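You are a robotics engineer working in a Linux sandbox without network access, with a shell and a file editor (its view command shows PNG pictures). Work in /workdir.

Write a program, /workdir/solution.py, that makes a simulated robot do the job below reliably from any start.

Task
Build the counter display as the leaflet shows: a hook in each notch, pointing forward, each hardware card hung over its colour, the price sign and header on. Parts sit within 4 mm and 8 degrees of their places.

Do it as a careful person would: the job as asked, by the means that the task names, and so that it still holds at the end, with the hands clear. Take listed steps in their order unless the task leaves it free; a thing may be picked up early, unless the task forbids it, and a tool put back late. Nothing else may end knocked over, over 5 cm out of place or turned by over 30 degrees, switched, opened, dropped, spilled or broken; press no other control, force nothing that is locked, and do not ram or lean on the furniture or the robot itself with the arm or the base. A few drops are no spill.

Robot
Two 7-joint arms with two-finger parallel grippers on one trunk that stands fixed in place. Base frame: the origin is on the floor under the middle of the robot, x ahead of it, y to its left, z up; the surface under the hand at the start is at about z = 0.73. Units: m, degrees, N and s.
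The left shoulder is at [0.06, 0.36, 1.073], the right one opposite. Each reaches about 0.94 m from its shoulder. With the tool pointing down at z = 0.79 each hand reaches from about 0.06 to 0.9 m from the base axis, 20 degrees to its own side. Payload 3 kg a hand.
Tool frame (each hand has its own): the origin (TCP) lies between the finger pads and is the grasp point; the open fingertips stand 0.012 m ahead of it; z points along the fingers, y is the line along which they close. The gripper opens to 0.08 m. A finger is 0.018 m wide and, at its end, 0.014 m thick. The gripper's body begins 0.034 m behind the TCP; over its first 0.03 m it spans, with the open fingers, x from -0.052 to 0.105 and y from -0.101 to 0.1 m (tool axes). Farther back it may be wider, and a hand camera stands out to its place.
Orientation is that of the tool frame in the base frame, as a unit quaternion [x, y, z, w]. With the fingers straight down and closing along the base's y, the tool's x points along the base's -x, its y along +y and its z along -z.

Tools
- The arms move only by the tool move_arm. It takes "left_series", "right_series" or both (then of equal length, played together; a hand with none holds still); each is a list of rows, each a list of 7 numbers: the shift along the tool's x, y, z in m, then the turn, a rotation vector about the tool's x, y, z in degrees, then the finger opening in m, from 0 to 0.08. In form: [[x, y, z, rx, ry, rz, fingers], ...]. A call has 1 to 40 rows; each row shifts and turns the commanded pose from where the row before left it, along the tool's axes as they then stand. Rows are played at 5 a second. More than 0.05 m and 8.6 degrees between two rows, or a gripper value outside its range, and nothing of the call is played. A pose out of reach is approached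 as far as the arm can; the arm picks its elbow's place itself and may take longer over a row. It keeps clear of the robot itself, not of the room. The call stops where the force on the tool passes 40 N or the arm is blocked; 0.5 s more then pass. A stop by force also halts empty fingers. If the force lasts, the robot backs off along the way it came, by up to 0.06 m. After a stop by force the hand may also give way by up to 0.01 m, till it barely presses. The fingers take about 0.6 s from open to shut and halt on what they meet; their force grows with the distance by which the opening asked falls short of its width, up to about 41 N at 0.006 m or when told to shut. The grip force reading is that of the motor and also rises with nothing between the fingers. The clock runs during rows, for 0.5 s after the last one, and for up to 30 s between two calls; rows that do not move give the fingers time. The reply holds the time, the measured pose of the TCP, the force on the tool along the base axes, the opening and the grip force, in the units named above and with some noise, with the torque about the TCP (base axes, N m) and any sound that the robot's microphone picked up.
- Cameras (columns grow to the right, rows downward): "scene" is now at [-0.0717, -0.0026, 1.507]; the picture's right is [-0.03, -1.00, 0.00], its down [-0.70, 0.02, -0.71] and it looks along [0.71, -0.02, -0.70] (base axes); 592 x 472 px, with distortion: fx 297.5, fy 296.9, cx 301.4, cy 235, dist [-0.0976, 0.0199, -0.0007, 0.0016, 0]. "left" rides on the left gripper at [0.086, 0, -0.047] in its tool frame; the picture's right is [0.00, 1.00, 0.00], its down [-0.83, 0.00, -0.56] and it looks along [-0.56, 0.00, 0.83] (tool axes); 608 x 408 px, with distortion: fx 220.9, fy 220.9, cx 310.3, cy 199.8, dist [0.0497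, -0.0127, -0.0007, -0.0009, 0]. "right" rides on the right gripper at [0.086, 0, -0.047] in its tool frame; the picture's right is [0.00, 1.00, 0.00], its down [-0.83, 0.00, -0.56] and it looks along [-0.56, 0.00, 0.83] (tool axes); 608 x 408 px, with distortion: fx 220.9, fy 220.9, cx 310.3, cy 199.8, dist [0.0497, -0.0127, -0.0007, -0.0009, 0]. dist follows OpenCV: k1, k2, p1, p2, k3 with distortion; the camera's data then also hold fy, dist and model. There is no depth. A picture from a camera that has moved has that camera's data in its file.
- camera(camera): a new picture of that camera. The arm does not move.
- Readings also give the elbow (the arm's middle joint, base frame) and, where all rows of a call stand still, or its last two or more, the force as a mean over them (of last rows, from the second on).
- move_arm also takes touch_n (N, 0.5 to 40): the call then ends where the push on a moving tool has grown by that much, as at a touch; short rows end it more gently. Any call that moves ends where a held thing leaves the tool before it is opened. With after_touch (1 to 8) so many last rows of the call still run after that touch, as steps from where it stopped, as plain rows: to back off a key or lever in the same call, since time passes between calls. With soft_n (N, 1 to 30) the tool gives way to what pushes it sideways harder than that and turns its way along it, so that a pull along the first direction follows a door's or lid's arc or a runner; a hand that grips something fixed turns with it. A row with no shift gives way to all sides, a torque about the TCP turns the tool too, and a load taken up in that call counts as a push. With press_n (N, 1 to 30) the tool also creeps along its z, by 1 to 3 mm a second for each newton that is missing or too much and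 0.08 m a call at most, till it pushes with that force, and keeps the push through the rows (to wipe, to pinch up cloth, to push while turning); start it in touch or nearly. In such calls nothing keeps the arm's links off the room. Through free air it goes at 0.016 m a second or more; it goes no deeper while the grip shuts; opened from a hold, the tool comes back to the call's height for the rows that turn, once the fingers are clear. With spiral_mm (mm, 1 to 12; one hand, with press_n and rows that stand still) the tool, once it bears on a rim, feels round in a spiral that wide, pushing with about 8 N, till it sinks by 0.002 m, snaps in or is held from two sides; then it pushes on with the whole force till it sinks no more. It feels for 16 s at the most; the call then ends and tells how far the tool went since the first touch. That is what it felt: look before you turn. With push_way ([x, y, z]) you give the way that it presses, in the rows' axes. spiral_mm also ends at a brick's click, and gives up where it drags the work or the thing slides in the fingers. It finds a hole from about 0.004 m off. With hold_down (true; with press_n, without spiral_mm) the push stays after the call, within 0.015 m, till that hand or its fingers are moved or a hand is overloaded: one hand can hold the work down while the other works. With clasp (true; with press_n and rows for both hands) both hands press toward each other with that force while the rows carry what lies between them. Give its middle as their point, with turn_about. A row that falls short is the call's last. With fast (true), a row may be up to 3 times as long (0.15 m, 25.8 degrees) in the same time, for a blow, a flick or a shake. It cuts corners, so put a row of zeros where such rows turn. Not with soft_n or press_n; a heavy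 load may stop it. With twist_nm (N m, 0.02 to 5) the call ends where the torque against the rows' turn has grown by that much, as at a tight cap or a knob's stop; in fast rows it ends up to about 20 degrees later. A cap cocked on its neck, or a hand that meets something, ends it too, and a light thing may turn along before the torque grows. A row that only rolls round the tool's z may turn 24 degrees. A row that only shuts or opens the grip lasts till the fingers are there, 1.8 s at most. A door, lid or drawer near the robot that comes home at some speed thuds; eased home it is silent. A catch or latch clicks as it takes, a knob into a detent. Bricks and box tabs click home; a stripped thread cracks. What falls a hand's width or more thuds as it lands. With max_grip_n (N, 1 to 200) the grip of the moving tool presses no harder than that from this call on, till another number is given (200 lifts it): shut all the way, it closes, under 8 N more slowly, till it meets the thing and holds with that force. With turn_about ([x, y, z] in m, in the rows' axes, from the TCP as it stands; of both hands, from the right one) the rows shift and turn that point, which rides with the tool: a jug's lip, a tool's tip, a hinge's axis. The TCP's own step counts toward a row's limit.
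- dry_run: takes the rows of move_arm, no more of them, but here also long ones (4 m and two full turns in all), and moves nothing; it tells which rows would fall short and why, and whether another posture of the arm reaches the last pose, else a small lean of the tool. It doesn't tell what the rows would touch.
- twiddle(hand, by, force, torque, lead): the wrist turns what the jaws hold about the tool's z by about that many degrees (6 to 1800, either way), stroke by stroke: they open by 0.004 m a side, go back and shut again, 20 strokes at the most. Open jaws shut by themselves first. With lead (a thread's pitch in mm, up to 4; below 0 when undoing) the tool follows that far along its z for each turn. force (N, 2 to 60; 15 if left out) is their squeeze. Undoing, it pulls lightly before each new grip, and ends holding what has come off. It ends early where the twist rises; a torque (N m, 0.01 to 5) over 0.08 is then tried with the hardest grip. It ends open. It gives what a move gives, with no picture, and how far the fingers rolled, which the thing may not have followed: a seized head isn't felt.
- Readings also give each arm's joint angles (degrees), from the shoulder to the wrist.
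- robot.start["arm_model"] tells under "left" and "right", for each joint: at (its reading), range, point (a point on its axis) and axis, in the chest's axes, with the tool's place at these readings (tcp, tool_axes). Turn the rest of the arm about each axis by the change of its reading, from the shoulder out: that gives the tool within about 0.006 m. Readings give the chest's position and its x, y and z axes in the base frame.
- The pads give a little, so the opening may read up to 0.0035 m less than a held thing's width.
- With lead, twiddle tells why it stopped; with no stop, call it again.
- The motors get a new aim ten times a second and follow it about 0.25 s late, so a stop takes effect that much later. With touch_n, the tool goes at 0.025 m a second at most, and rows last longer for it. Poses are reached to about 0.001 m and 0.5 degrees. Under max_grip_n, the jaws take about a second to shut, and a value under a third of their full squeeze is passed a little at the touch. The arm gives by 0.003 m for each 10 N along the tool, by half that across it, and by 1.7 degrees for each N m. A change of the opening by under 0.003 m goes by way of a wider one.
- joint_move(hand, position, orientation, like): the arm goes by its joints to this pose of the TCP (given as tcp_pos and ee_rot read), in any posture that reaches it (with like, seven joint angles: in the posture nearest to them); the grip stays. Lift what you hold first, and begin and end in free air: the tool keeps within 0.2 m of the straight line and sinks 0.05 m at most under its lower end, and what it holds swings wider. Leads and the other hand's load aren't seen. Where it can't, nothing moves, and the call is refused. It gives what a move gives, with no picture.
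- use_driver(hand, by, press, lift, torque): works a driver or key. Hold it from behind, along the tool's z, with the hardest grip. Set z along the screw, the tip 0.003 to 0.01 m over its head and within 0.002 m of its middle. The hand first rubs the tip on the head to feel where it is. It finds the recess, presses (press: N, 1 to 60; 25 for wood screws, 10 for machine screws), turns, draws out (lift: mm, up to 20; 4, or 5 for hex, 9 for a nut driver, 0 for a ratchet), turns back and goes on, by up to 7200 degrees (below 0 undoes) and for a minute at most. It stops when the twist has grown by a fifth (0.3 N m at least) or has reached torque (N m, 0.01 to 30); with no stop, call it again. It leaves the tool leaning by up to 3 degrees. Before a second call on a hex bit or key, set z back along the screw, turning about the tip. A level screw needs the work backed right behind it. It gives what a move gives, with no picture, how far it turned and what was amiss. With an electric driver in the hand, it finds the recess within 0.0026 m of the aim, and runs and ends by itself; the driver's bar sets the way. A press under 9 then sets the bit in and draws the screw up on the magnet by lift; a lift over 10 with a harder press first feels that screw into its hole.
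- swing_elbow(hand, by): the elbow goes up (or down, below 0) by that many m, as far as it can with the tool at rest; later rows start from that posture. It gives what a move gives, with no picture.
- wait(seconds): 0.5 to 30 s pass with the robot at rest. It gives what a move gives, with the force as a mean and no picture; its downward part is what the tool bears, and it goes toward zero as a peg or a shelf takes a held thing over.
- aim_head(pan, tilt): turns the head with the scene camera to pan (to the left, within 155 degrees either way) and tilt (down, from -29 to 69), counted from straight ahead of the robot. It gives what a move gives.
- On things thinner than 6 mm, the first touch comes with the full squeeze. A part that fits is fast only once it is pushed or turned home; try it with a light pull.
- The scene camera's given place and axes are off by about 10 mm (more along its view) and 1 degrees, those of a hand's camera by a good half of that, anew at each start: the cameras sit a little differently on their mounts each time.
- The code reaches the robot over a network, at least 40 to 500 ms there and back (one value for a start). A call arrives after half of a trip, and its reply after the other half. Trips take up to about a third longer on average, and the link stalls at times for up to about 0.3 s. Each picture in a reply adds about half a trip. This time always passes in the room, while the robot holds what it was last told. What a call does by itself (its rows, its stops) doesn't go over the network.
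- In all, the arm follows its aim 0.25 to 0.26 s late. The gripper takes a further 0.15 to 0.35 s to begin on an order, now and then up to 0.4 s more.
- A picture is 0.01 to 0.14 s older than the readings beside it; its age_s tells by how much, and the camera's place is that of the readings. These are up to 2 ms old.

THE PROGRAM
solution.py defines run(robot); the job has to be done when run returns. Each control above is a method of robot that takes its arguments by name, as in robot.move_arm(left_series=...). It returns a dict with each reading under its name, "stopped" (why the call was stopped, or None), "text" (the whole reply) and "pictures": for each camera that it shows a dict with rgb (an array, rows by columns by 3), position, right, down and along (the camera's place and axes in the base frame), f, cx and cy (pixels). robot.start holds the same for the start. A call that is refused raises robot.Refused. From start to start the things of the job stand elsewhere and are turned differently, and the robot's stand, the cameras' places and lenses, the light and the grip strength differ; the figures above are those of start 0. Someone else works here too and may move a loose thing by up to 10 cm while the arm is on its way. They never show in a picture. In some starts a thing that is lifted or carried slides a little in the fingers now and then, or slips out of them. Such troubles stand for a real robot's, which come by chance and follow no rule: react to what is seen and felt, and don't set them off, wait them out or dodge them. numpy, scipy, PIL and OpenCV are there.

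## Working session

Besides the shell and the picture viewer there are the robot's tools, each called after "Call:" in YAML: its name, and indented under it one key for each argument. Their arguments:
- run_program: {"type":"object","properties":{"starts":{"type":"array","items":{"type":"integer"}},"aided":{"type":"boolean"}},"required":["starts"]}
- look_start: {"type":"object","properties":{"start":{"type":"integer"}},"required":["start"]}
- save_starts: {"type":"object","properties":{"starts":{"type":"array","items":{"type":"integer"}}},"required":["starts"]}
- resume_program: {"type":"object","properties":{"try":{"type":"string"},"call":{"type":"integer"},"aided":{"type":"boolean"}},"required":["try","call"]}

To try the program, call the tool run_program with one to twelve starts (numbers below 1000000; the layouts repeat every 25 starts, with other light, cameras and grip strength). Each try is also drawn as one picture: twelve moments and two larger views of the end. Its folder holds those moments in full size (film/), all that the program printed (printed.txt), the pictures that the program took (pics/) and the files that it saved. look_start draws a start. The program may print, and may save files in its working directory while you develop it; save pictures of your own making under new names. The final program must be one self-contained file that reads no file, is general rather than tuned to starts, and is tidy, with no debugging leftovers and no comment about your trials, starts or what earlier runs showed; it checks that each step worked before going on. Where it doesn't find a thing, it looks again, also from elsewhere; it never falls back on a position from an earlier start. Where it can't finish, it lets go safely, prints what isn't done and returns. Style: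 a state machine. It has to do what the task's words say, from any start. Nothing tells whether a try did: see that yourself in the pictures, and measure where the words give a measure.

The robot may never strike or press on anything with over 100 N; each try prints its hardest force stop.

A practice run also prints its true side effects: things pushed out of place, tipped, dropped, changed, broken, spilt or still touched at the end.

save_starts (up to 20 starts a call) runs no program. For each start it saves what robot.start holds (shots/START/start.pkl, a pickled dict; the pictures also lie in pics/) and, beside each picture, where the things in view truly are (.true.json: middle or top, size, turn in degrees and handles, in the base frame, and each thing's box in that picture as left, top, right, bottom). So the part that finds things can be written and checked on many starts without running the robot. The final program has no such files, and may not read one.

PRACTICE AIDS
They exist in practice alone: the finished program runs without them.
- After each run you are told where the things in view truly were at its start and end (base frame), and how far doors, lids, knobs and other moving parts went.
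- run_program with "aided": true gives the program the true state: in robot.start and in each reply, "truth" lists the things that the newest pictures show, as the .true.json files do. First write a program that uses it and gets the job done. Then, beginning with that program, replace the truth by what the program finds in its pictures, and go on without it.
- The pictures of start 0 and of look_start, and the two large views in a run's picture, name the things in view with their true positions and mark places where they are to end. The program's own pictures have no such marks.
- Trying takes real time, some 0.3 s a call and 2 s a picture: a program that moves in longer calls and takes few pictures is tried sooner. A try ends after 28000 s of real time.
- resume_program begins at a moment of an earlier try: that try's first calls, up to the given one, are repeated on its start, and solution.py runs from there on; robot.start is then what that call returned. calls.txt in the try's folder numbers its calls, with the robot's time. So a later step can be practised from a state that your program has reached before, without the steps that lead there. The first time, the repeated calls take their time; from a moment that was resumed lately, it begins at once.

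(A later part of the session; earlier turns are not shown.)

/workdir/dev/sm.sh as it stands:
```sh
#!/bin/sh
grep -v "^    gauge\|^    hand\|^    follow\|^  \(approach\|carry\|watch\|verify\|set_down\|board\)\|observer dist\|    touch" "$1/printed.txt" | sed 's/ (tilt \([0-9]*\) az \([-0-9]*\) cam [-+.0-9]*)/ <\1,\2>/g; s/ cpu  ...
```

Call:
run_program:
  starts: [50,51,53,68,80,56]
  aided: true

```text
start 50: the program ran to its end; ended at 1294 s after 858 calls; force stops 0; side effects: none; picture: runs/015_start50/film.png
truly, at the start (base frame, m): display post middle [0.825, 0.21, 0.835], turned -90.0 degrees; display post middle [0.825, 0.29, 0.835], turned -90.0 degrees; display crossbar middle [0.665, -0.03, 0.76], turned -90.0 degrees; display hook middle [0.699, 0.173, 0.752], turned 85.0 degrees; display hook middle [0.886, 0.303, 0.752], turned -176.0 degrees; display hook middle [0.661, 0.362, 0.752], turned -132.0 degrees; display hook middle [0.836, 0.397, 0.752], turned 108.0 degrees; red hardware card middle [0.92, -0.284, 0.739], turned -32.0 degrees; yellow hardware card middle [0.667, -0.393, 0.747], turned 175.0 degrees; blue hardware card middle [0.703, -0.453, 0.748], turned 117.0 degrees; green hardware card middle [0.855, -0.368, 0.747], turned 171.0 degrees; price sign middle [0.625, -0.33, 0.761], turned -90.0 degrees; header sign middle [0.544, 0.102, 0.768], turned -86.0 degrees; counter display board middle [0.725, -0.03, 0.746], turned -90.0 degrees; display plinth middle [0.787, -0.03, 0.766], turned -90.0 degrees
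truly, at the end (base frame, m): display post middle [0.809, -0.18, 0.851], turned -90.0 degrees; display post middle [0.809, 0.12, 0.851], turned -90.0 degrees; display crossbar middle [0.809, -0.031, 0.918], turned -90.0 degrees; display hook middle [0.779, -0.132, 0.916], turned -90.0 degrees; display hook middle [0.779, 0.071, 0.916], turned -90.0 degrees; display hook middle [0.779, -0.066, 0.916], turned -90.0 degrees; display hook middle [0.779, 0.003, 0.916], turned -90.0 degrees; red hardware card middle [0.774, 0.071, 0.87], turned 89.0 degrees; yellow hardware card middle [0.773, 0.003, 0.87], turned 89.0 degrees; blue hardware card middle [0.774, -0.066, 0.87], turned 89.0 degrees; green hardware card middle [0.774, -0.132, 0.87], turned 90.0 degrees; price sign middle [0.748, -0.03, 0.777], turned -90.0 degrees; header sign middle [0.808, -0.03, 0.959], turned -90.0 degrees
.1] err [-0.  -0.6  1.2] (yaw -90.0 tilt 0)
  watch #825 t=1246
    observer dist 236 elev 31 az 178 along-y 0.85
    hand #828 2v trust 1.1 g/a 1.6 a 32169 e 0.60/1366 d 1.2 slid [ 0.6  0.   0.5 -0.  -0.1  0.1] err [-0.  -0.4  3. ] (yaw -90.0 tilt 0)
    gauge 2v seat [-0.5 -0.6  0.4 -0.  -0.   0.1] part-seat [-0.2 -0.2 47.7 -0.   0.1 -0.1] d 0.8 err [-0.1 -0.6  2.7] (yaw -90.0 tilt 0)
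    hand #834 2v trust 1.3 g/a 2.2 a 30527 e 0.58/1292 d 1.2 slid [ 0.3 -0.   0.3  0.1  0.1 -0. ] err [-0.2 -0.6  1.7] (yaw -90.0 tilt 0)
    gauge 2v seat [-0.7 -0.1  0.1 -0.  -0.  -0. ] part-seat [ 0.9 -0.9 25.1  0.   0.  -0. ] d 0.8 err [-0.1 -0.8  1.9] (yaw -90.0 tilt 0)
    touch #838 short [-0.  -0.6  8. ] F [-0.4  0.   1.1] [ 0. -4.  0.]
    hand #840 2v trust 1.2 g/a 2.4 a 29212 e 0.57/1224 d 1.2 slid [ 0.1 -0.   0.4  0.1  0.1 -0. ] err [ 0.2 -0.3  1.2] (yaw -90.0 tilt 0)
    gauge 2v seat [-0.6 -0.6  0.1 -0.  -0.   0. ] part-seat [ 0.2 -0.1  0.6 -0.  -0.4 -0.1] d 0.9 err [ 0.2 -0.5  1.4] (yaw -90.0 tilt 0)
  true_up #840 t=1263
  verify #844 t=1271
    follow #846 header 2v trust 1.1 g/a 2.7 a 14852 e 0.54/1387 d 0.7 moved 2.0 2.7 err [-0.8 -0.6  1.3] (yaw -90.0 tilt 3)
    gauge 2v seat [-0.9 -0.5  0.  -0.  -0.  -0. ] part-seat [-1.7  0.6  1.1 -0.1 -2.7  0.1] d 0.5 err [-0.9 -0.7  1.8] (yaw -90.0 tilt 3)
  inspect #846 t=1271
    follow #857 red card 4v trust 0.9 g/a 1.4 a 6353 e 0.57/1417 d 0.6 moved 3.0 0.8 err [-0.7  1.4  1.4] (yaw 89.0 tilt 2)
    follow #857 yellow card 4v trust 1.1 g/a 1.6 a 6010 e 0.55/1430 d 0.6 moved 2.1 1.8 err [-0.9  0.8  1.6] (yaw 89.0 tilt 2)
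    follow #857 blue card 4v trust 0.7 g/a 1.2 a 6130 e 0.53/1475 d 0.6 moved 1.9 0.3 err [-0.7  0.8  1.3] (yaw 89.0 tilt 2)
    follow #857 green card 4v trust 0.3 g/a 0.8 a 7023 e 0.52/1655 d 0.5 moved 1.7 0.8 err [-1.1 -0.3  2.3] (yaw 90.0 tilt 2)
    gauge 4v seat [ 3.   0.7 -1.1  0.8 -5.   0.3] part-seat [-2.7 -0.4 -0.4 -0.7  3.3 -1.3] d 0.4 err [-0.8  0.7  1.5] (yaw 89.0 tilt 2)
    gauge 4v seat [ 2.4 -0.8 -0.7  0.3 -4.3  0.7] part-seat [-2.9  0.5 -1.1 -0.7  3.1 -1.3] d 0.4 err [-0.7  0.1  1.2] (yaw 89.0 tilt 2)
    gauge 4v seat [ 2.6 -2.6 -0.7 -1.4 -4.5 -0.4] part-seat [-2.   1.4 -1.   1.4  2.8 -0.6] d 0.4 err [-0.8  0.1  1.4] (yaw 89.0 tilt 2)
    gauge 4v seat [ 2.1  0.2 -0.3  0.4 -4.2  0. ] part-seat [-1.6 -0.1 -1.   0.1  2.3 -0.2] d 0.4 err [-1.1 -0.6  1.8] (yaw 90.0 tilt 2)
  finish #857 t=1289
The display is built.
end t=1294 real 2115 cpu 197 mem 433 calls 858 pics 259 troubles 2

start 51: the program ran to its end; ended at 1406 s after 815 calls; force stops 0; side effects: none; picture: runs/015_start51/film.png
truly, at the start (base frame, m): display post middle [0.825, 0.11, 0.835], turned -90.0 degrees; display post middle [0.825, 0.19, 0.835], turned -90.0 degrees; display crossbar middle [0.665, -0.13, 0.76], turned -90.0 degrees; display hook middle [0.8, 0.275, 0.752], turned -58.0 degrees; display hook middle [0.72, 0.153, 0.752], turned -105.0 degrees; display hook middle [0.666, 0.401, 0.742], turned -137.0 degrees; display hook middle [0.581, 0.172, 0.752], turned 176.0 degrees; red hardware card middle [0.665, -0.352, 0.747], turned -11.0 degrees; yellow hardware card middle [0.912, -0.348, 0.742], turned -157.0 degrees; blue hardware card middle [0.853, -0.411, 0.747], turned -20.0 degrees; green hardware card middle [0.594, -0.497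, 0.747], turned 90.0 degrees; price sign middle [0.625, -0.43, 0.761], turned -90.0 degrees; header sign middle [0.575, -0.251, 0.773], turned 87.0 degrees; counter display board middle [0.725, -0.13, 0.746], turned -90.0 degrees; display plinth middle [0.787, -0.13, 0.766], turned -90.0 degrees
truly, at the end (base frame, m): display post middle [0.81, -0.28, 0.851], turned 0.0 degrees; display post middle [0.809, 0.02, 0.851], turned -90.0 degrees; display crossbar middle [0.809, -0.129, 0.918], turned 90.0 degrees; display hook middle [0.78, -0.028, 0.915], turned -90.0 degrees; display hook middle [0.78, -0.164, 0.915], turned -90.0 degrees; display hook middle [0.78, -0.096, 0.915], turned -90.0 degrees; display hook middle [0.78, -0.232, 0.915], turned -90.0 degrees; red hardware card middle [0.772, -0.027, 0.869], turned 89.0 degrees; yellow hardware card middle [0.775, -0.096, 0.87], turned 89.0 degrees; blue hardware card middle [0.774, -0.163, 0.869], turned 91.0 degrees; green hardware card middle [0.774, -0.231, 0.869], turned 90.0 degrees; price sign middle [0.748, -0.13, 0.777], turned -90.0 degrees; header sign middle [0.807, -0.131, 0.959], turned -90.0 degrees
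7.0 tilt 0)
    hand #775 1v trust 2.1 g/a 2.6 a 8584 e 0.71/592 d 1.6 slid [ 0.3  0.  -0.9  0.2 -0.1  0.1] err [-0.2  0.8  1.5] (yaw 86.0 tilt 1)
  carry #775 t=1342
    hand #781 1v trust 0.9 g/a 1.4 a 9210 e 0.72/602 d 1.5 slid [-0.2  0.  -0.5  0.  -0.3  0. ] err [-0.3 -1.1  1. ] (yaw -90.0 tilt 0)
  watch #781 t=1351
    observer dist 243 elev 15 az 159 along-y 0.90
    hand #784 2v trust 1.5 g/a 2.0 a 22012 e 0.75/1740 d 1.1 slid [-0.3  0.  -0.6  0.2 -0.2  0. ] err [-0.4 -1.2  1. ] (yaw -90.0 tilt 0)
    gauge 2v seat [-2.3 -0.5 -0.2 -0.  -0.   0.1] part-seat [ 1.1 -1.2 47.3 -0.4  0.2  0.3] d 0.7 err [-0.3 -0.9  0.4] (yaw -90.0 tilt 0)
    hand #790 2v trust 1.5 g/a 2.0 a 20839 e 0.71/1625 d 1.1 slid [-0.3 -0.  -0.7 -0.   0.   0. ] err [-0.4 -0.4  1.1] (yaw -90.0 tilt 0)
    gauge 2v seat [-1.8 -0.5 -0.6 -0.  -0.   0.2] part-seat [-0.4 -0.6 26.5  0.1  0.3 -0.3] d 0.7 err [-0.4 -0.4  0.2] (yaw -90.0 tilt 0)
    touch #794 short [0.2 0.2 7.7] F [-0.5  0.6  0.4] [-4. -1.  4.]
    hand #796 2v trust 2.1 g/a 2.6 a 18395 e 0.70/1453 d 1.1 slid [-0.2 -0.  -0.7  0.1  0.2  0.1] err [ 0.3 -1.   1. ] (yaw -90.0 tilt 0)
    gauge 2v seat [-1.4 -0.9 -0.1 -0.  -0.   0.1] part-seat [-0.1  0.9  0.5 -0.1 -0.3 -0.2] d 0.7 err [ 0.4 -0.3  0.7] (yaw -90.0 tilt 0)
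  true_up #796 t=1371
  verify #800 t=1381
    follow #802 header 2v trust 1.3 g/a 2.2 a 15427 e 0.58/2165 d 1.2 moved 0.8 1.3 err [ 2.7 -0.8 -0.3] (yaw -90.0 tilt 4)
    gauge 2v seat [-1.1 -0.9 -0.1 -0.  -0.   0.3] part-seat [ 0.2  0.6  0.3 -0.2  0.9 -0.6] d 0.5 err [2.9 0.4 0.5] (yaw -90.0 tilt 4)
  inspect #802 t=1381
    follow #814 blue card 4v trust 0.7 g/a 1.2 a 4691 e 0.48/930 d 0.7 moved 0.7 3.4 err [-0.2 -2.3  2.3] (yaw 91.0 tilt 4)
    follow #814 green card 4v trust 0.6 g/a 1.1 a 3820 e 0.61/688 d 0.7 moved 0.8 0.4 err [ 0.  -0.8  1.7] (yaw 90.0 tilt 4)
    gauge 4v seat [ 4.8  0.7 -1.7  0.3 -7.  -0.7] part-seat [-5.8 -0.1  0.9 -1.6  5.7  0.6] d 0.5 err [ 0.6 -0.6  2.4] (yaw 89.0 tilt 2)
    gauge 4v seat [ 3.7  0.3 -1.3  0.4 -6.   0.1] part-seat [-2.6 -0.2 -0.  -0.8  5.1 -0.4] d 0.4 err [-0.2 -0.2  1.3] (yaw 89.0 tilt 1)
    gauge 4v seat [ 2.5 -0.5 -0.1  0.4 -4.7  0.7] part-seat [-2.7  1.  -1.4 -4.3  3.6  1. ] d 0.4 err [-0.2 -0.9  2.2] (yaw 91.0 tilt 4)
    gauge 4v seat [ 2.2 -0.7  0.  -0.3 -4.1  0.8] part-seat [-2.2  1.2 -2.  -3.1  3.1 -0.6] d 0.5 err [ 0.  -0.8  1.8] (yaw 90.0 tilt 4)
  finish #814 t=1401
The display is built.
end t=1406 real 2156 cpu 176 mem 429 calls 815 pics 252 troubles 0

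start 53: the program ran to its end; ended at 640 s after 341 calls; force stops 0; side effects: none; picture: runs/015_start53/film.png
truly, at the start (base frame, m): display post middle [0.825, 0.21, 0.835], turned -90.0 degrees; display post middle [0.825, 0.29, 0.835], turned -90.0 degrees; display crossbar middle [0.665, -0.03, 0.76], turned -90.0 degrees; display hook middle [0.766, 0.297, 0.752], turned -172.0 degrees; display hook middle [0.665, 0.479, 0.742], turned -83.0 degrees; display hook middle [0.887, 0.476, 0.742], turned 80.0 degrees; display hook middle [0.515, 0.172, 0.738], turned -39.0 degrees; red hardware card middle [0.55, -0.371, 0.746], turned 118.0 degrees; yellow hardware card middle [0.867, -0.276, 0.747], turned 21.0 degrees; blue hardware card middle [0.665, -0.33, 0.747], turned -177.0 degrees; green hardware card middle [0.892, -0.424, 0.747], turned 155.0 degrees; price sign middle [0.625, -0.33, 0.761], turned -90.0 degrees; header sign middle [0.6, -0.03, 0.773], turned -90.0 degrees; counter display board middle [0.725, -0.03, 0.746], turned -90.0 degrees
truly, at the end (base frame, m): display post middle [0.81, -0.18, 0.851], turned -90.0 degrees; display post middle [0.81, 0.12, 0.851], turned -90.0 degrees; display crossbar middle [0.81, -0.03, 0.918], turned -90.0 degrees; display hook middle [0.766, 0.297, 0.752], turned -172.0 degrees; display hook middle [0.665, 0.479, 0.742], turned -83.0 degrees; display hook middle [0.887, 0.476, 0.742], turned 80.0 degrees; display hook middle [0.515, 0.172, 0.738], turned -39.0 degrees; red hardware card middle [0.55, -0.371, 0.746], turned 118.0 degrees; yellow hardware card middle [0.623, 0.219, 0.747], turned 120.0 degrees; blue hardware card middle [0.665, -0.33, 0.747],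 turned -177.0 degrees; green hardware card middle [0.892, -0.424, 0.747], turned 155.0 degrees; price sign middle [0.748, -0.03, 0.777], turned 90.0 degrees; header sign middle [0.6, -0.03, 0.773], turned -90.0 degrees; counter display board middle [0.725, -0.03, 0.746], turned -90.0 degrees; display plinth middle [0.787, -0.03, 0.766], turned -90.0 degrees
0 err [ 1.  -0.2  1.6] (yaw 120.0 tilt 90)
    follow #289 hook 3v trust 1.7 g/a 2.2 a 2262 e 0.69/886 d 0.5 moved 0.2 0.3 err [ 1.5 -0.   1.5] (yaw -39.0 tilt 90)
LEG hook over green: hook[-210  202   -2] w16 right (tilt 90 az -6 cam +0.0) -> hook over green (tilt 15 az 0 cam -0.3) real 801 cpu 74
  approach #289 t=524
approach: the right arm was stopped on its way: None
  recover #293 t=536
    follow #301 yellow card 3v trust 2.7 g/a 3.2 a 9427 e 0.79/1508 d 0.5 moved 0.2 0.0 err [ 1.  -0.4  1.6] (yaw 120.0 tilt 90)
    follow #301 hook 3v trust 1.7 g/a 2.2 a 2257 e 0.68/885 d 0.5 moved 0.1 0.2 err [ 1.6 -0.1  1.5] (yaw -39.0 tilt 90)
LEG hook over green: hook[-210  202   -2] w16 right (tilt 90 az -6 cam +0.0) -> hook over green (tilt 15 az 0 cam -0.3) real 840 cpu 77
  approach #301 t=549
approach: the right arm was stopped on its way: None
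  recover #305 t=562
    follow #313 yellow card 3v trust 2.7 g/a 3.2 a 9502 e 0.79/1515 d 0.5 moved 0.2 0.0 err [ 0.8 -0.2  1.7] (yaw 120.0 tilt 90)
    follow #313 hook 3v trust 1.6 g/a 2.1 a 2270 e 0.67/887 d 0.5 moved 0.3 0.0 err [1.4 0.  1.6] (yaw -39.0 tilt 90)
LEG hook over green: hook[-210  202   -2] w16 right (tilt 90 az -6 cam +0.0) -> hook over green (tilt 15 az 0 cam -0.3) real 878 cpu 80
  approach #313 t=575
approach: the right arm was stopped on its way: None
  recover #317 t=588
    follow #325 yellow card 3v trust 2.7 g/a 3.2 a 9442 e 0.79/1511 d 0.5 moved 0.3 0.0 err [ 1.1 -0.2  1.7] (yaw 120.0 tilt 90)
    follow #325 hook 3v trust 1.8 g/a 2.3 a 2260 e 0.67/885 d 0.5 moved 0.3 0.0 err [ 1.7 -0.   1.5] (yaw -39.0 tilt 90)
LEG hook over green: hook[-209  202   -2] w16 right (tilt 90 az -6 cam +0.0) -> hook over green (tilt 15 az 0 cam -0.3) real 914 cpu 83
  approach #325 t=601
approach: the right arm was stopped on its way: None
  recover #329 t=614
    follow #337 yellow card 3v trust 2.7 g/a 3.2 a 9481 e 0.78/1513 d 0.5 moved 0.1 0.0 err [ 1.  -0.2  1.6] (yaw 120.0 tilt 90)
    follow #337 hook 3v trust 1.7 g/a 2.2 a 2268 e 0.67/887 d 0.5 moved 0.2 0.0 err [ 1.6 -0.1  1.4] (yaw -39.0 tilt 90)
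LEG hook over green: hook[-210  202   -2] w16 right (tilt 90 az -6 cam +0.0) -> hook over green (tilt 15 az 0 cam -0.3) real 948 cpu 86
  approach #337 t=627
approach: the right arm was stopped on its way: None
ABORT
Not done: hook over green, hook over blue, hook over yellow, hook over red, red card, yellow card, blue card, green card, header
end t=640 real 960 cpu 86 mem 376 calls 341 pics 103 troubles 10

start 68: the program ran to its end; ended at 1073 s after 550 calls; force stops 0; side effects: none; picture: runs/015_start68/film.png
truly, at the start (base frame, m): display post middle [0.825, 0.11, 0.835], turned -90.0 degrees; display post middle [0.825, 0.19, 0.835], turned -90.0 degrees; display crossbar middle [0.659, -0.193, 0.76], turned -95.0 degrees; display hook middle [0.702, 0.216, 0.752], turned -80.0 degrees; display hook middle [0.936, 0.199, 0.738], turned 96.0 degrees; display hook middle [0.82, 0.273, 0.752], turned 47.0 degrees; display hook middle [0.527, 0.124, 0.738], turned -73.0 degrees; red hardware card middle [0.74, -0.534, 0.747], turned -62.0 degrees; yellow hardware card middle [0.901, -0.531, 0.744], turned 180.0 degrees; blue hardware card middle [0.528, -0.244, 0.738], turned 117.0 degrees; green hardware card middle [0.762, -0.384, 0.747], turned -1.0 degrees; price sign middle [0.625, -0.43, 0.761], turned -90.0 degrees; header sign middle [0.602, -0.098, 0.773], turned 88.0 degrees; counter display board middle [0.725, -0.13, 0.746], turned -90.0 degrees; display plinth middle [0.787, -0.13, 0.766], turned -90.0 degrees
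truly, at the end (base frame, m): display post middle [0.81, 0.02, 0.851], turned -90.0 degrees; display post middle [0.81, -0.28, 0.851], turned 0.0 degrees; display crossbar middle [0.659, -0.193, 0.76], turned -95.0 degrees; display hook middle [0.702, 0.216, 0.752], turned -80.0 degrees; display hook middle [1.037, 0.212, 0.738], turned 116.0 degrees; display hook middle [0.82, 0.273, 0.752], turned 47.0 degrees; display hook middle [0.527, 0.124, 0.738], turned -73.0 degrees; red hardware card middle [0.74, -0.534, 0.747], turned -62.0 degrees; yellow hardware card middle [0.901, -0.531, 0.744], turned 180.0 degrees; blue hardware card middle [0.528, -0.244, 0.738], turned 117.0 degrees; green hardware card middle [0.762, -0.384, 0.747], turned -1.0 degrees; price sign middle [0.625, -0.43, 0.761], turned -90.0 degrees; header sign middle [0.602, -0.098, 0.773], turned 88.0 degrees
8 e 0.62/1109 d 0.5 moved 11.9 38.7 err [-0.5 -0.   1.2] (yaw 47.0 tilt 0)
    search hook 16 views none lost 
  board [ 725.2 -130.   741.2] crossbar[-67 -63  21]; header[-124   32   33]; post[  85 -150  112]; post[ 84 149 113]; price signlost; red card[  15 -404    7]; yellow card[ 176 -400    6]; blue card[-197 -114   -1]; green card[  37 -254    8]; hook[-23 347  12]; hooklost; hook[ 94 403  12]; hook[-197  255   -2]
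  search #414 t=810
  survey #414 t=810
    search price sign 14 views none lost 
    search hook 14 views none lost 
  board [ 725.2 -130.   741.2] crossbar[-66 -63  21]; header[-123   32   33]; post[  85 -150  112]; post[ 84 150 113]; price signlost; red card[  15 -403    7]; yellow card[ 176 -400    6]; blue card[-197 -113   -1]; green card[  37 -254    7]; hook[-23 347  12]; hooklost; hook[ 94 403  12]; hook[-197  254   -1]
  search #446 t=865
  survey #446 t=865
    search price sign 14 views none lost 
    search hook 14 views none lost 
  board [ 725.2 -130.   741.2] crossbar[-66 -63  21]; header[-123   33   34]; post[  85 -150  112]; post[ 85 149 113]; price signlost; red card[  15 -403    8]; yellow card[ 177 -401    6]; blue card[-197 -114   -1]; green card[  37 -254    8]; hook[-23 347  12]; hooklost; hook[ 94 403  12]; hook[-197  255   -1]
NO ERRAND for price sign
  survey #479 t=926
    search price sign 14 views none lost 
    search hook 14 views none lost 
  board [ 725.2 -130.   741.2] crossbar[-66 -63  21]; header[-124   32   33]; post[  85 -150  112]; post[ 85 150 112]; price signlost; red card[  15 -404    7]; yellow card[ 176 -400    6]; blue card[-197 -114   -1]; green card[  37 -254    8]; hook[-23 346  12]; hooklost; hook[ 93 402  12]; hook[-197  255   -2]
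NO ERRAND for price sign
  survey #510 t=986
    search price sign 14 views none lost 
    search hook 14 views none lost 
  board [ 725.2 -130.   741.2] crossbar[-66 -63  21]; header[-123   33   33]; post[  85 -150  112]; post[ 85 150 112]; price signlost; red card[  15 -403    7]; yellow card[ 176 -400    6]; blue card[-197 -114   -1]; green card[  37 -254    7]; hook[-23 346  12]; hooklost; hook[ 94 403  12]; hook[-197  254   -1]
  inspect #541 t=1046
    search price sign 4 views none lost 
    search hook 4 views none lost 
  finish #549 t=1066
Not done: price sign, crossbar, hook over green, hook over blue, hook over yellow, hook over red, red card, yellow card, blue card, green card, header
end t=1073 real 1623 cpu 241 mem 398 calls 550 pics 221 troubles 1

start 80: the program ran to its end; ended at 1449 s after 978 calls; force stops 0; side effects: none; picture: runs/015_start80/film.png
truly, at the start (base frame, m): display post middle [0.825, 0.21, 0.835], turned -90.0 degrees; display post middle [0.825, 0.29, 0.835], turned -90.0 degrees; display crossbar middle [0.665, -0.03, 0.76], turned -90.0 degrees; display hook middle [0.529, 0.207, 0.738], turned -113.0 degrees; display hook middle [0.63, 0.349, 0.752], turned -99.0 degrees; display hook middle [0.793, 0.405, 0.752], turned 84.0 degrees; display hook middle [0.887, 0.283, 0.76], turned -36.0 degrees; red hardware card middle [0.823, -0.222, 0.772], turned -10.0 degrees; yellow hardware card middle [0.541, -0.244, 0.743], turned 13.0 degrees; blue hardware card middle [0.709, -0.189, 0.747], turned 0.0 degrees; green hardware card middle [0.909, -0.372, 0.743], turned -14.0 degrees; price sign middle [0.625, -0.33, 0.761], turned -90.0 degrees; header sign middle [0.626, 0.088, 0.773], turned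 -91.0 degrees; counter display board middle [0.725, -0.03, 0.746], turned -90.0 degrees; display plinth middle [0.787, -0.03, 0.766], turned -90.0 degrees
truly, at the end (base frame, m): display post middle [0.809, -0.18, 0.852], turned 0.0 degrees; display post middle [0.81, 0.12, 0.851], turned -90.0 degrees; display crossbar middle [0.809, -0.031, 0.918], turned -90.0 degrees; display hook middle [0.78, 0.004, 0.916], turned -90.0 degrees; display hook middle [0.779, -0.132, 0.916], turned -90.0 degrees; display hook middle [0.779, -0.065, 0.916], turned -90.0 degrees; display hook middle [0.78, 0.072, 0.916], turned -90.0 degrees; red hardware card middle [0.774, 0.072, 0.87], turned -91.0 degrees; yellow hardware card middle [0.774, 0.004, 0.87], turned 89.0 degrees; blue hardware card middle [0.773, -0.065, 0.87], turned 89.0 degrees; green hardware card middle [0.773, -0.132, 0.87], turned 91.0 degrees; price sign middle [0.748, -0.03, 0.777], turned 90.0 degrees; header sign middle [0.807, -0.03, 0.959], turned -90.0 degrees
1881 d 0.9 slid [-0.8  0.   0.2  0.1  0.   0. ] err [-0.5 -1.2 -0.3] (yaw -90.0 tilt 1)
    gauge 2v seat [-0.7  0.9 -0.8  0.  -0.  -0.5] part-seat [ 1.3 -0.6 25.3  0.4  0.2  0.7] d 0.7 err [-0.5 -1.7 -0.5] (yaw -90.0 tilt 1)
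    touch #955 short [-0.2 -0.   7.8] F [ 0.4 -0.5  0.3] [ 3. -5.  7.]
    hand #957 2v trust 2.2 g/a 2.9 a 15892 e 0.72/2017 d 0.9 slid [ 0.3  0.  -0.4 -0.  -0.  -0.2] err [ 0.4 -1.1  0.5] (yaw -90.0 tilt 0)
    gauge 2v seat [ 0.6  0.2 -0.1  0.  -0.  -0.1] part-seat [-1.2  0.7  0.8  0.  -0.3 -0.3] d 0.7 err [ 0.3 -1.2  0.7] (yaw -90.0 tilt 0)
  true_up #957 t=1406
    touch #958 short [-1.9 -0.4 -0.4] F [-3.2 -0.5  0.1] [-3. 11.  5.]
  verify #961 t=1414
    follow #963 header 2v trust 1.3 g/a 2.6 a 13311 e 0.58/2040 d 0.7 moved 4.1 3.9 err [0.7 0.7 2.5] (yaw -90.0 tilt 4)
    gauge 2v seat [-1.9  1.6  1.1  0.  -0.  -0.6] part-seat [-0.8  0.1  1.3 -0.1 -2.9  0.1] d 0.4 err [0.2 0.6 2.4] (yaw -90.0 tilt 4)
  inspect #963 t=1414
    follow #974 price sign 4v trust 1.6 g/a 2.1 a 1325 e 0.80/581 d 1.0 moved 1.6 0.6 err [-1.5 -1.4  0.8] (yaw 90.0 tilt 0)
    follow #974 red card 4v trust -0.4 g/a 0.1 a 1330 e 0.45/1057 d 1.5 moved 3.7 2.7 err [0.5 2.2 0.3] (yaw -91.0 tilt 2)
    follow #974 yellow card 4v trust 1.0 g/a 1.5 a 2160 e 0.47/1246 d 0.7 moved 0.9 0.5 err [-1.6 -1.2  1.2] (yaw 89.0 tilt 2)
    follow #974 blue card 4v trust 0.9 g/a 1.4 a 4866 e 0.50/1530 d 0.6 moved 0.8 1.0 err [-0.8 -0.9  1.8] (yaw 89.0 tilt 2)
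    follow #974 header 4v trust 1.6 g/a 2.3 a 68388 e 0.61/3615 d 0.5 moved 2.1 0.9 err [-0.2 -0.5  0.7] (yaw -90.0 tilt 4)
    follow #974 red card 4v trust -0.8 g/a -0.3 a 1658 e 0.46/1121 d 1.0 moved 0.9 1.3 err [-0.1  0.1  3.3] (yaw -91.0 tilt 2)
    follow #977 red card 5v trust 1.4 g/a 1.9 a 7529 e 0.56/1669 d 0.6 moved 3.6 0.7 err [-1.   0.8 -0.6] (yaw -91.0 tilt 2)
    gauge 5v seat [ 4.6  1.  -2.2  0.7 -6.9  0.5] part-seat [-4.7 -0.2  0.7 -0.7  5.8 -1.5] d 0.4 err [-1.1 -0.2  0.6] (yaw -91.0 tilt 2)
    gauge 5v seat [ 3.6  0.4 -1.7  0.2 -6.6 -0.2] part-seat [-3.9  0.1  0.2 -1.5  5.2 -0.9] d 0.4 err [-1.4 -0.5  0.7] (yaw 89.0 tilt 2)
    gauge 5v seat [ 3.1 -0.3 -1.4 -0.  -6.2 -0.6] part-seat [-3.6 -0.2  0.1 -0.4  4.1 -1.2] d 0.4 err [-0.7 -0.4  1. ] (yaw 89.0 tilt 2)
    gauge 5v seat [ 3.2  0.2 -2.   0.3 -6.5  0.7] part-seat [-3.5 -0.2  0.7  2.4  3.2 -0.4] d 0.4 err [-0.8 -1.   0.9] (yaw 91.0 tilt 3)
  finish #977 t=1443
The display is built.
end t=1449 real 2402 cpu 226 mem 423 calls 978 pics 295 troubles 1

start 56: the program ran to its end; ended at 1476 s after 1051 calls; force stops 0; side effects: show hook is still touched; show hook does not stay where it was left; picture: runs/015_start56/film.png
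truly, at the start (base frame, m): display post middle [0.825, 0.11, 0.835], turned -90.0 degrees; display post middle [0.825, 0.19, 0.835], turned -90.0 degrees; display crossbar middle [0.665, -0.13, 0.76], turned -90.0 degrees; display hook middle [0.838, 0.249, 0.752], turned 139.0 degrees; display hook middle [0.632, 0.299, 0.752], turned 161.0 degrees; display hook middle [0.863, 0.136, 0.752], turned 174.0 degrees; display hook middle [0.618, 0.4, 0.742], turned 159.0 degrees; red hardware card middle [0.645, -0.361, 0.747], turned -84.0 degrees; yellow hardware card middle [0.769, -0.371, 0.747], turned -27.0 degrees; blue hardware card middle [0.69, -0.509, 0.75], turned 86.0 degrees; green hardware card middle [0.907, -0.47, 0.743], turned -2.0 degrees; price sign middle [0.625, -0.43, 0.761], turned -90.0 degrees; header sign middle [0.6, -0.13, 0.773], turned -90.0 degrees; counter display board middle [0.725, -0.13, 0.746], turned -90.0 degrees; display plinth middle [0.787, -0.13, 0.766], turned -90.0 degrees
truly, at the end (base frame, m): display post middle [0.809, 0.02, 0.851], turned 0.0 degrees; display post middle [0.808, -0.28, 0.851], turned -90.0 degrees; display crossbar middle [0.809, -0.13, 0.918], turned -90.0 degrees; display hook middle [0.838, 0.249, 0.752], turned 139.0 degrees; display hook middle [0.632, 0.299, 0.752], turned 161.0 degrees; display hook middle [0.662, 0.09, 0.781], turned 120.0 degrees; display hook middle [0.618, 0.4, 0.742], turned 159.0 degrees; red hardware card middle [0.645, -0.361, 0.747], turned -84.0 degrees; yellow hardware card middle [0.769, -0.371, 0.747], turned -27.0 degrees; blue hardware card middle [0.69, -0.509, 0.75], turned 86.0 degrees; green hardware card middle [0.907, -0.47, 0.743], turned -2.0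 degrees; price sign middle [0.747, -0.13, 0.777], turned 90.0 degrees; header sign middle [0.6, -0.13, 0.773], turned -90.0 degrees; counter display board middle [0.725, -0.13, 0.746], turned -90.0 degrees; display plinth middle [0.786, -0.13, 0.766], turned -90.0 degrees; counter display leaflet middle [1.025, -0.066, 0.863], turned -89.0 degrees
004 1v trust 0.2 g/a 0.7 a 5684 e 0.85/282 d 1.6 slid [-0.1  0.  -0.5 -0.1  0.3  0.1] err [-1.4  0.5  1.1] (yaw -91.0 tilt 0)
  carry #1004 t=1399
    hand #1008 1v trust -0.2 g/a 0.3 a 5558 e 0.64/247 d 2.4 slid [-1.   0.   0.1 -0.1  1.   0.1] err [-0.4  2.1  9.2] (yaw -90.0 tilt 4)
  watch #1008 t=1404
    observer dist 234 elev 13 az 163 along-y 0.93
    hand #1011 2v trust -0.2 g/a 0.3 a 12671 e 0.35/1876 d 1.4 slid [-1.5  0.2 -0.1  0.1  0.5  0.3] err [ 0.2  1.5 10.8] (yaw -90.0 tilt 4)
    gauge 2v seat [-0.7  0.2  0.1 -0.  -0.   0.1] part-seat [-0.2  0.1 65.7 -0.3  0.  -0.2] d 1.1 err [-0.5  0.9 11.8] (yaw -90.0 tilt 4)
    hand #1017 2v trust -0.2 g/a 0.3 a 12384 e 0.37/1792 d 1.3 slid [-0.7 -0.   0.3  0.2  0.4 -0. ] err [-0.6  1.8 11.6] (yaw -90.0 tilt 4)
    gauge 2v seat [-0.6 -0.7 -0.2 -0.  -0.  -0. ] part-seat [ 0.2  0.5 45.8 -0.   0.   0. ] d 1.1 err [-1.1  1.4 12.5] (yaw -90.0 tilt 4)
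    touch #1021 short [0.1 0.9 8.2] F [-0.3  0.2  0. ] [0. 0. 3.]
    hand #1023 2v trust 0.6 g/a 1.1 a 11535 e 0.62/1413 d 1.5 slid [-0.1 -0.  -0.2  0.   0.3  0.1] err [-0.1  0.8  2.2] (yaw -90.0 tilt 0)
    gauge 2v seat [-1.3  0.4 -0.1 -0.  -0.   0.2] part-seat [ 0.7 -0.2  1.3  0.  -0.2 -0.2] d 0.9 err [-0.2  0.7  2.3] (yaw -90.0 tilt 0)
  true_up #1023 t=1424
  verify #1027 t=1434
    follow #1029 crossbar 2v trust 1.4 g/a 1.9 a 8849 e 0.63/1825 d 0.5 moved 1.1 0.3 err [-1.2  0.9  1.4] (yaw -90.0 tilt 0)
    gauge 2v seat [-2.1  0.1 -0.7 -0.  -0.  -0. ] part-seat [ 0.5  1.7  1.1 -0.   0.4 -0. ] d 0.3 err [-1.2  1.4  1.4] (yaw -90.0 tilt 0)
LEG hook over green: hook[-45 250  12] w21 right (tilt 15 az -30 cam -0.3) -> hook over green (tilt 15 az 91 cam -0.3) real 2323 cpu 127
  approach #1029 t=1434
   ! slow joint_move #1030 dq 60 extra 1.4 cpu 2.9 w 27
    follow #1035 hook 1v trust 1.6 g/a 3.9 a 1494 e 0.64/387 d 0.6 moved 1.6 2.2 err [-2.4 -0.4  1.2] (yaw 150.0 tilt 0)
    follow #1037 hook 2v trust 1.7 g/a 4.0 a 3686 e 0.64/784 d 0.4 moved 0.4 0.4 err [-2.4 -0.2  1.6] (yaw 150.0 tilt 0)
   ! call 1044 move_arm stopped in row 13 (right hand): the held thing left the tool; the commanded pose is now the measured []
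lift: the hook has slipped out of the right hand
  recover #1044 t=1462
  search #1045 t=1464
search: the right arm was stopped on its way: None
ABORT
Not done: hook over green, hook over blue, hook over yellow, hook over red, red card, yellow card, blue card, green card, header
end t=1476 real 2356 cpu 128 mem 376 calls 1051 pics 279 troubles 10
```

```bash
cd /workdir; sh dev/sm.sh runs/015_start53 | head -40; sed -n '/^290 /,/^294 /p' runs/015_start53/moves.txt; grep -n "^29[0-3]" runs/015_start53/calls.txt | cut -c1-400
```

```text
  survey #0 t=0
    search hook 14 views trust 1.1 g/a 1.6 a 2454 e 0.69/1397 d 0.5 [-210  202   -2] err [ 1.1 -0.3  2.3] (yaw -39.0 tilt 90)
   ! slow joint_move #48 dq 53 extra 1.5 cpu 0.1 w 80
LEG right post: yellow card[ 142 -246    8] w46 right <30,-69> -> [-105.  250.    7.] <30,30> real 227
LEG right post: post[ 99 240  96] w12 left <60,0> -> right post <60,-0> real 278
LEG left post: post[ 99 320  96] w18 left <45,-1> -> left post <45,-0> real 360
LEG price sign: price sign[-100 -300   27] w4 right <15,104> -> price sign <15,89> real 429
approach: the price sign is not where it was
  recover #155 t=289
LEG price sign: price sign[-100 -299   21] w4 right <15,-90> -> price sign <15,89> real 456
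LEG crossbar: crossbar[-61   0  20] w24 right <45,91> -> crossbar <45,90> real 537
  true_up #233 t=403
LEG hook over green: hook[-210  202   -2] w16 right <90,-6> -> hook over green <15,0> real 644
approach: the right arm was stopped on its way: None
  recover #245 t=431
LEG hook over green: hook[-210  202   -2] w16 right <90,-6> -> hook over green <15,0> real 688
approach: the right arm was stopped on its way: None
  recover #257 t=457
LEG hook over green: hook[-210  202   -2] w16 right <90,-6> -> hook over green <15,0> real 727
approach: the right arm was stopped on its way: None
  recover #269 t=484
LEG hook over green: hook[-210  202   -2] w16 right <90,-7> -> hook over green <15,0> real 764
approach: the right arm was stopped on its way: None
  recover #281 t=510
LEG hook over green: hook[-210  202   -2] w16 right <90,-6> -> hook over green <15,0> real 801
approach: the right arm was stopped on its way: None
  recover #293 t=536
LEG hook over green: hook[-210  202   -2] w16 right <90,-6> -> hook over green <15,0> real 840
approach: the right arm was stopped on its way: None
  recover #305 t=562
LEG hook over green: hook[-210  202   -2] w16 right <90,-6> -> hook over green <15,0> real 878
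approach: the right arm was stopped on its way: None
  recover #317 t=588
LEG hook over green: hook[-209  202   -2] w16 right <90,-6> -> hook over green <15,0> real 914
approach: the right arm was stopped on its way: None
  recover #329 t=614
LEG hook over green: hook[-210  202   -2] w16 right <90,-6> -> hook over green <15,0> real 948
approach: the right arm was stopped on its way: None
ABORT
Not done: hook over green, hook over blue, hook over yellow, hook over red, red card, yellow card, blue card, green card, header
290 t530 joint_move right  [258.   52.4 732.1] F [0.2, 0.6, 0.2] [-0.01, 0.0, 0.02] w 23.7  
291 t534 joint_move right  [439.4 151.3 799. ] F [-0.3, 0.5, -0.3] [0.0, 0.02, 0.01] w 23.7  
   REFUSED 292 joint_move it found no way there; nothing moved
293 t536 move_arm right 4 [440.5 151.2 770.7] F [-0.2, 0.2, -0.3] [-0.02, -0.03, 0.01] w 23.7  
294 t537 move_arm right 10 [440.5 151.1 770.8] F [0.3, 0.3, -0.9] [0.02, -0.03, -0.02] w 23.7  
290:290 539.0 s joint_move
291:291 539.2 s camera
292:292 541.8 s joint_move
293:293 542.0 s camera
```

```bash
cd /workdir; sh dev/sm.sh runs/015_start56 | cut -c1-150 | head -120
```

```text
  survey #0 t=0
LEG right post: post[100 320  96] w18 left <45,-0> -> left post <45,-0> real 226
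LEG right post: hook[138 267  12] w3~~ left <25,-74> -> [-75. 250.  12.] <25,-30> real 310
grip: the hook is not in the fingers as it should be: they stand at 0.0 mm
  recover #107 t=210
LEG right post: hook[140 267  12] w3~~ left <20,-71> -> [-60. 250.  12.] <20,-60> real 352
grip: the hook is not in the fingers as it should be: they stand at 0.0 mm
  recover #126 t=239
LEG right post: hook[140 266  12] w3~ left <30,-77> -> [-75. 250.  12.] <30,-30> real 391
grip: the hook is not in the fingers as it should be: they stand at 0.0 mm
  recover #150 t=280
LEG right post: hook[140 266  12] w3~ left <25,-77> -> [-45. 250.  12.] <25,-120> real 424
grip: the hook is not in the fingers as it should be: they stand at 0.1 mm
  recover #169 t=308
LEG right post: hook[140 266  12] w3~~ left <20,-66> -> [-60. 250.  12.] <20,-60> real 456
grip: the hook is not in the fingers as it should be: they stand at 0.0 mm
  recover #185 t=332
LEG right post: hook[139 265  12] w3~~ left <25,-54> -> [-75. 250.  12.] <25,-30> real 491
grip: the hook is not in the fingers as it should be: they stand at 0.0 mm
  recover #208 t=372
LEG right post: hook[138 265  12] w3~ left <25,-73> -> [-45. 250.  12.] <25,-120> real 526
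LEG right post: post[ 85 149 114] w18 right <45,0> -> right post <45,0> real 572
LEG left post: post[ 99 240  96] w18 right <60,0> -> left post <60,-0> real 681
insert: the post does not go into its place
  recover #442 t=724
  RE-ROUTE left post: post[ 83 150 194] w18 right <60,-0> -> [ 15. 225.  95.] <60,-0> real 1194
LEG left post: post[ 17 225  95] w18 left <45,-92> -> left post <45,-0> real 1224
LEG price sign: price sign[-100 -300   21] w4 right <15,85> -> price sign <15,90> real 1348
insert: the price sign does not go into its place
  recover #675 t=995
  RE-ROUTE price sign: price sign[24 -1 94] w4 right <15,92> -> [-15.  25.  21.] <29,91> real 1673
LEG price sign: price sign[-15  25  26] w4 right <15,-92> -> price sign <15,-91> real 1687
LEG price sign: price sign[-17  25  21] w4 right <0,178> -> price sign <0,-178> real 1691
  RE-ROUTE price sign: price sign[ 24 -11  49] w4 right <27,91> -> [-15.   0.  34.] <0,179> real 1720
LEG price sign: price sign[-16   0  20] w4 right <11,92> -> price sign <15,-91> real 1741
  RE-ROUTE price sign: price sign[24 -1 70] w4 right <17,-90> -> [-30.   0.  22.] <13,-90> real 1918
LEG price sign: price sign[-30   0  25] w4 right <2,-90> -> price sign <0,-155> real 1932
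the price sign sits badly and is taken again
LEG price sign: price sign[22 -2 35] w4 right <19,123> -> price sign <15,92> real 2007
  RE-ROUTE price sign: price sign[22 -4 53] w4 right <56,90> -> [-15.   0.  39.] <15,92> real 2030
LEG price sign: price sign[-15  -2  24] w4 right <26,91> -> price sign <15,-92> real 2050
LEG price sign: price sign[-17  -2  21] w4 right <0,170> -> price sign <0,-162> real 2053
LEG crossbar: crossbar[-61   0  21] w24 right <30,91> -> crossbar <30,90> real 2242
  true_up #1023 t=1424
LEG hook over green: hook[-45 250  12] w21 right <15,-30> -> hook over green <15,91> real 2323
   ! slow joint_move #1030 dq 60 extra 1.4 cpu 2.9 w 27
   ! call 1044 move_arm stopped in row 13 (right hand): the held thing left the tool; the commanded pose is now the measured []
lift: the hook has slipped out of the right hand
  recover #1044 t=1462
  search #1045 t=1464
search: the right arm was stopped on its way: None
ABORT
Not done: hook over green, hook over blue, hook over yellow, hook over red, red card, yellow card, blue card, green card, header
end t=1476 real 2356 cpu 128 mem 376 calls 1051 pics 279 troubles 10
```

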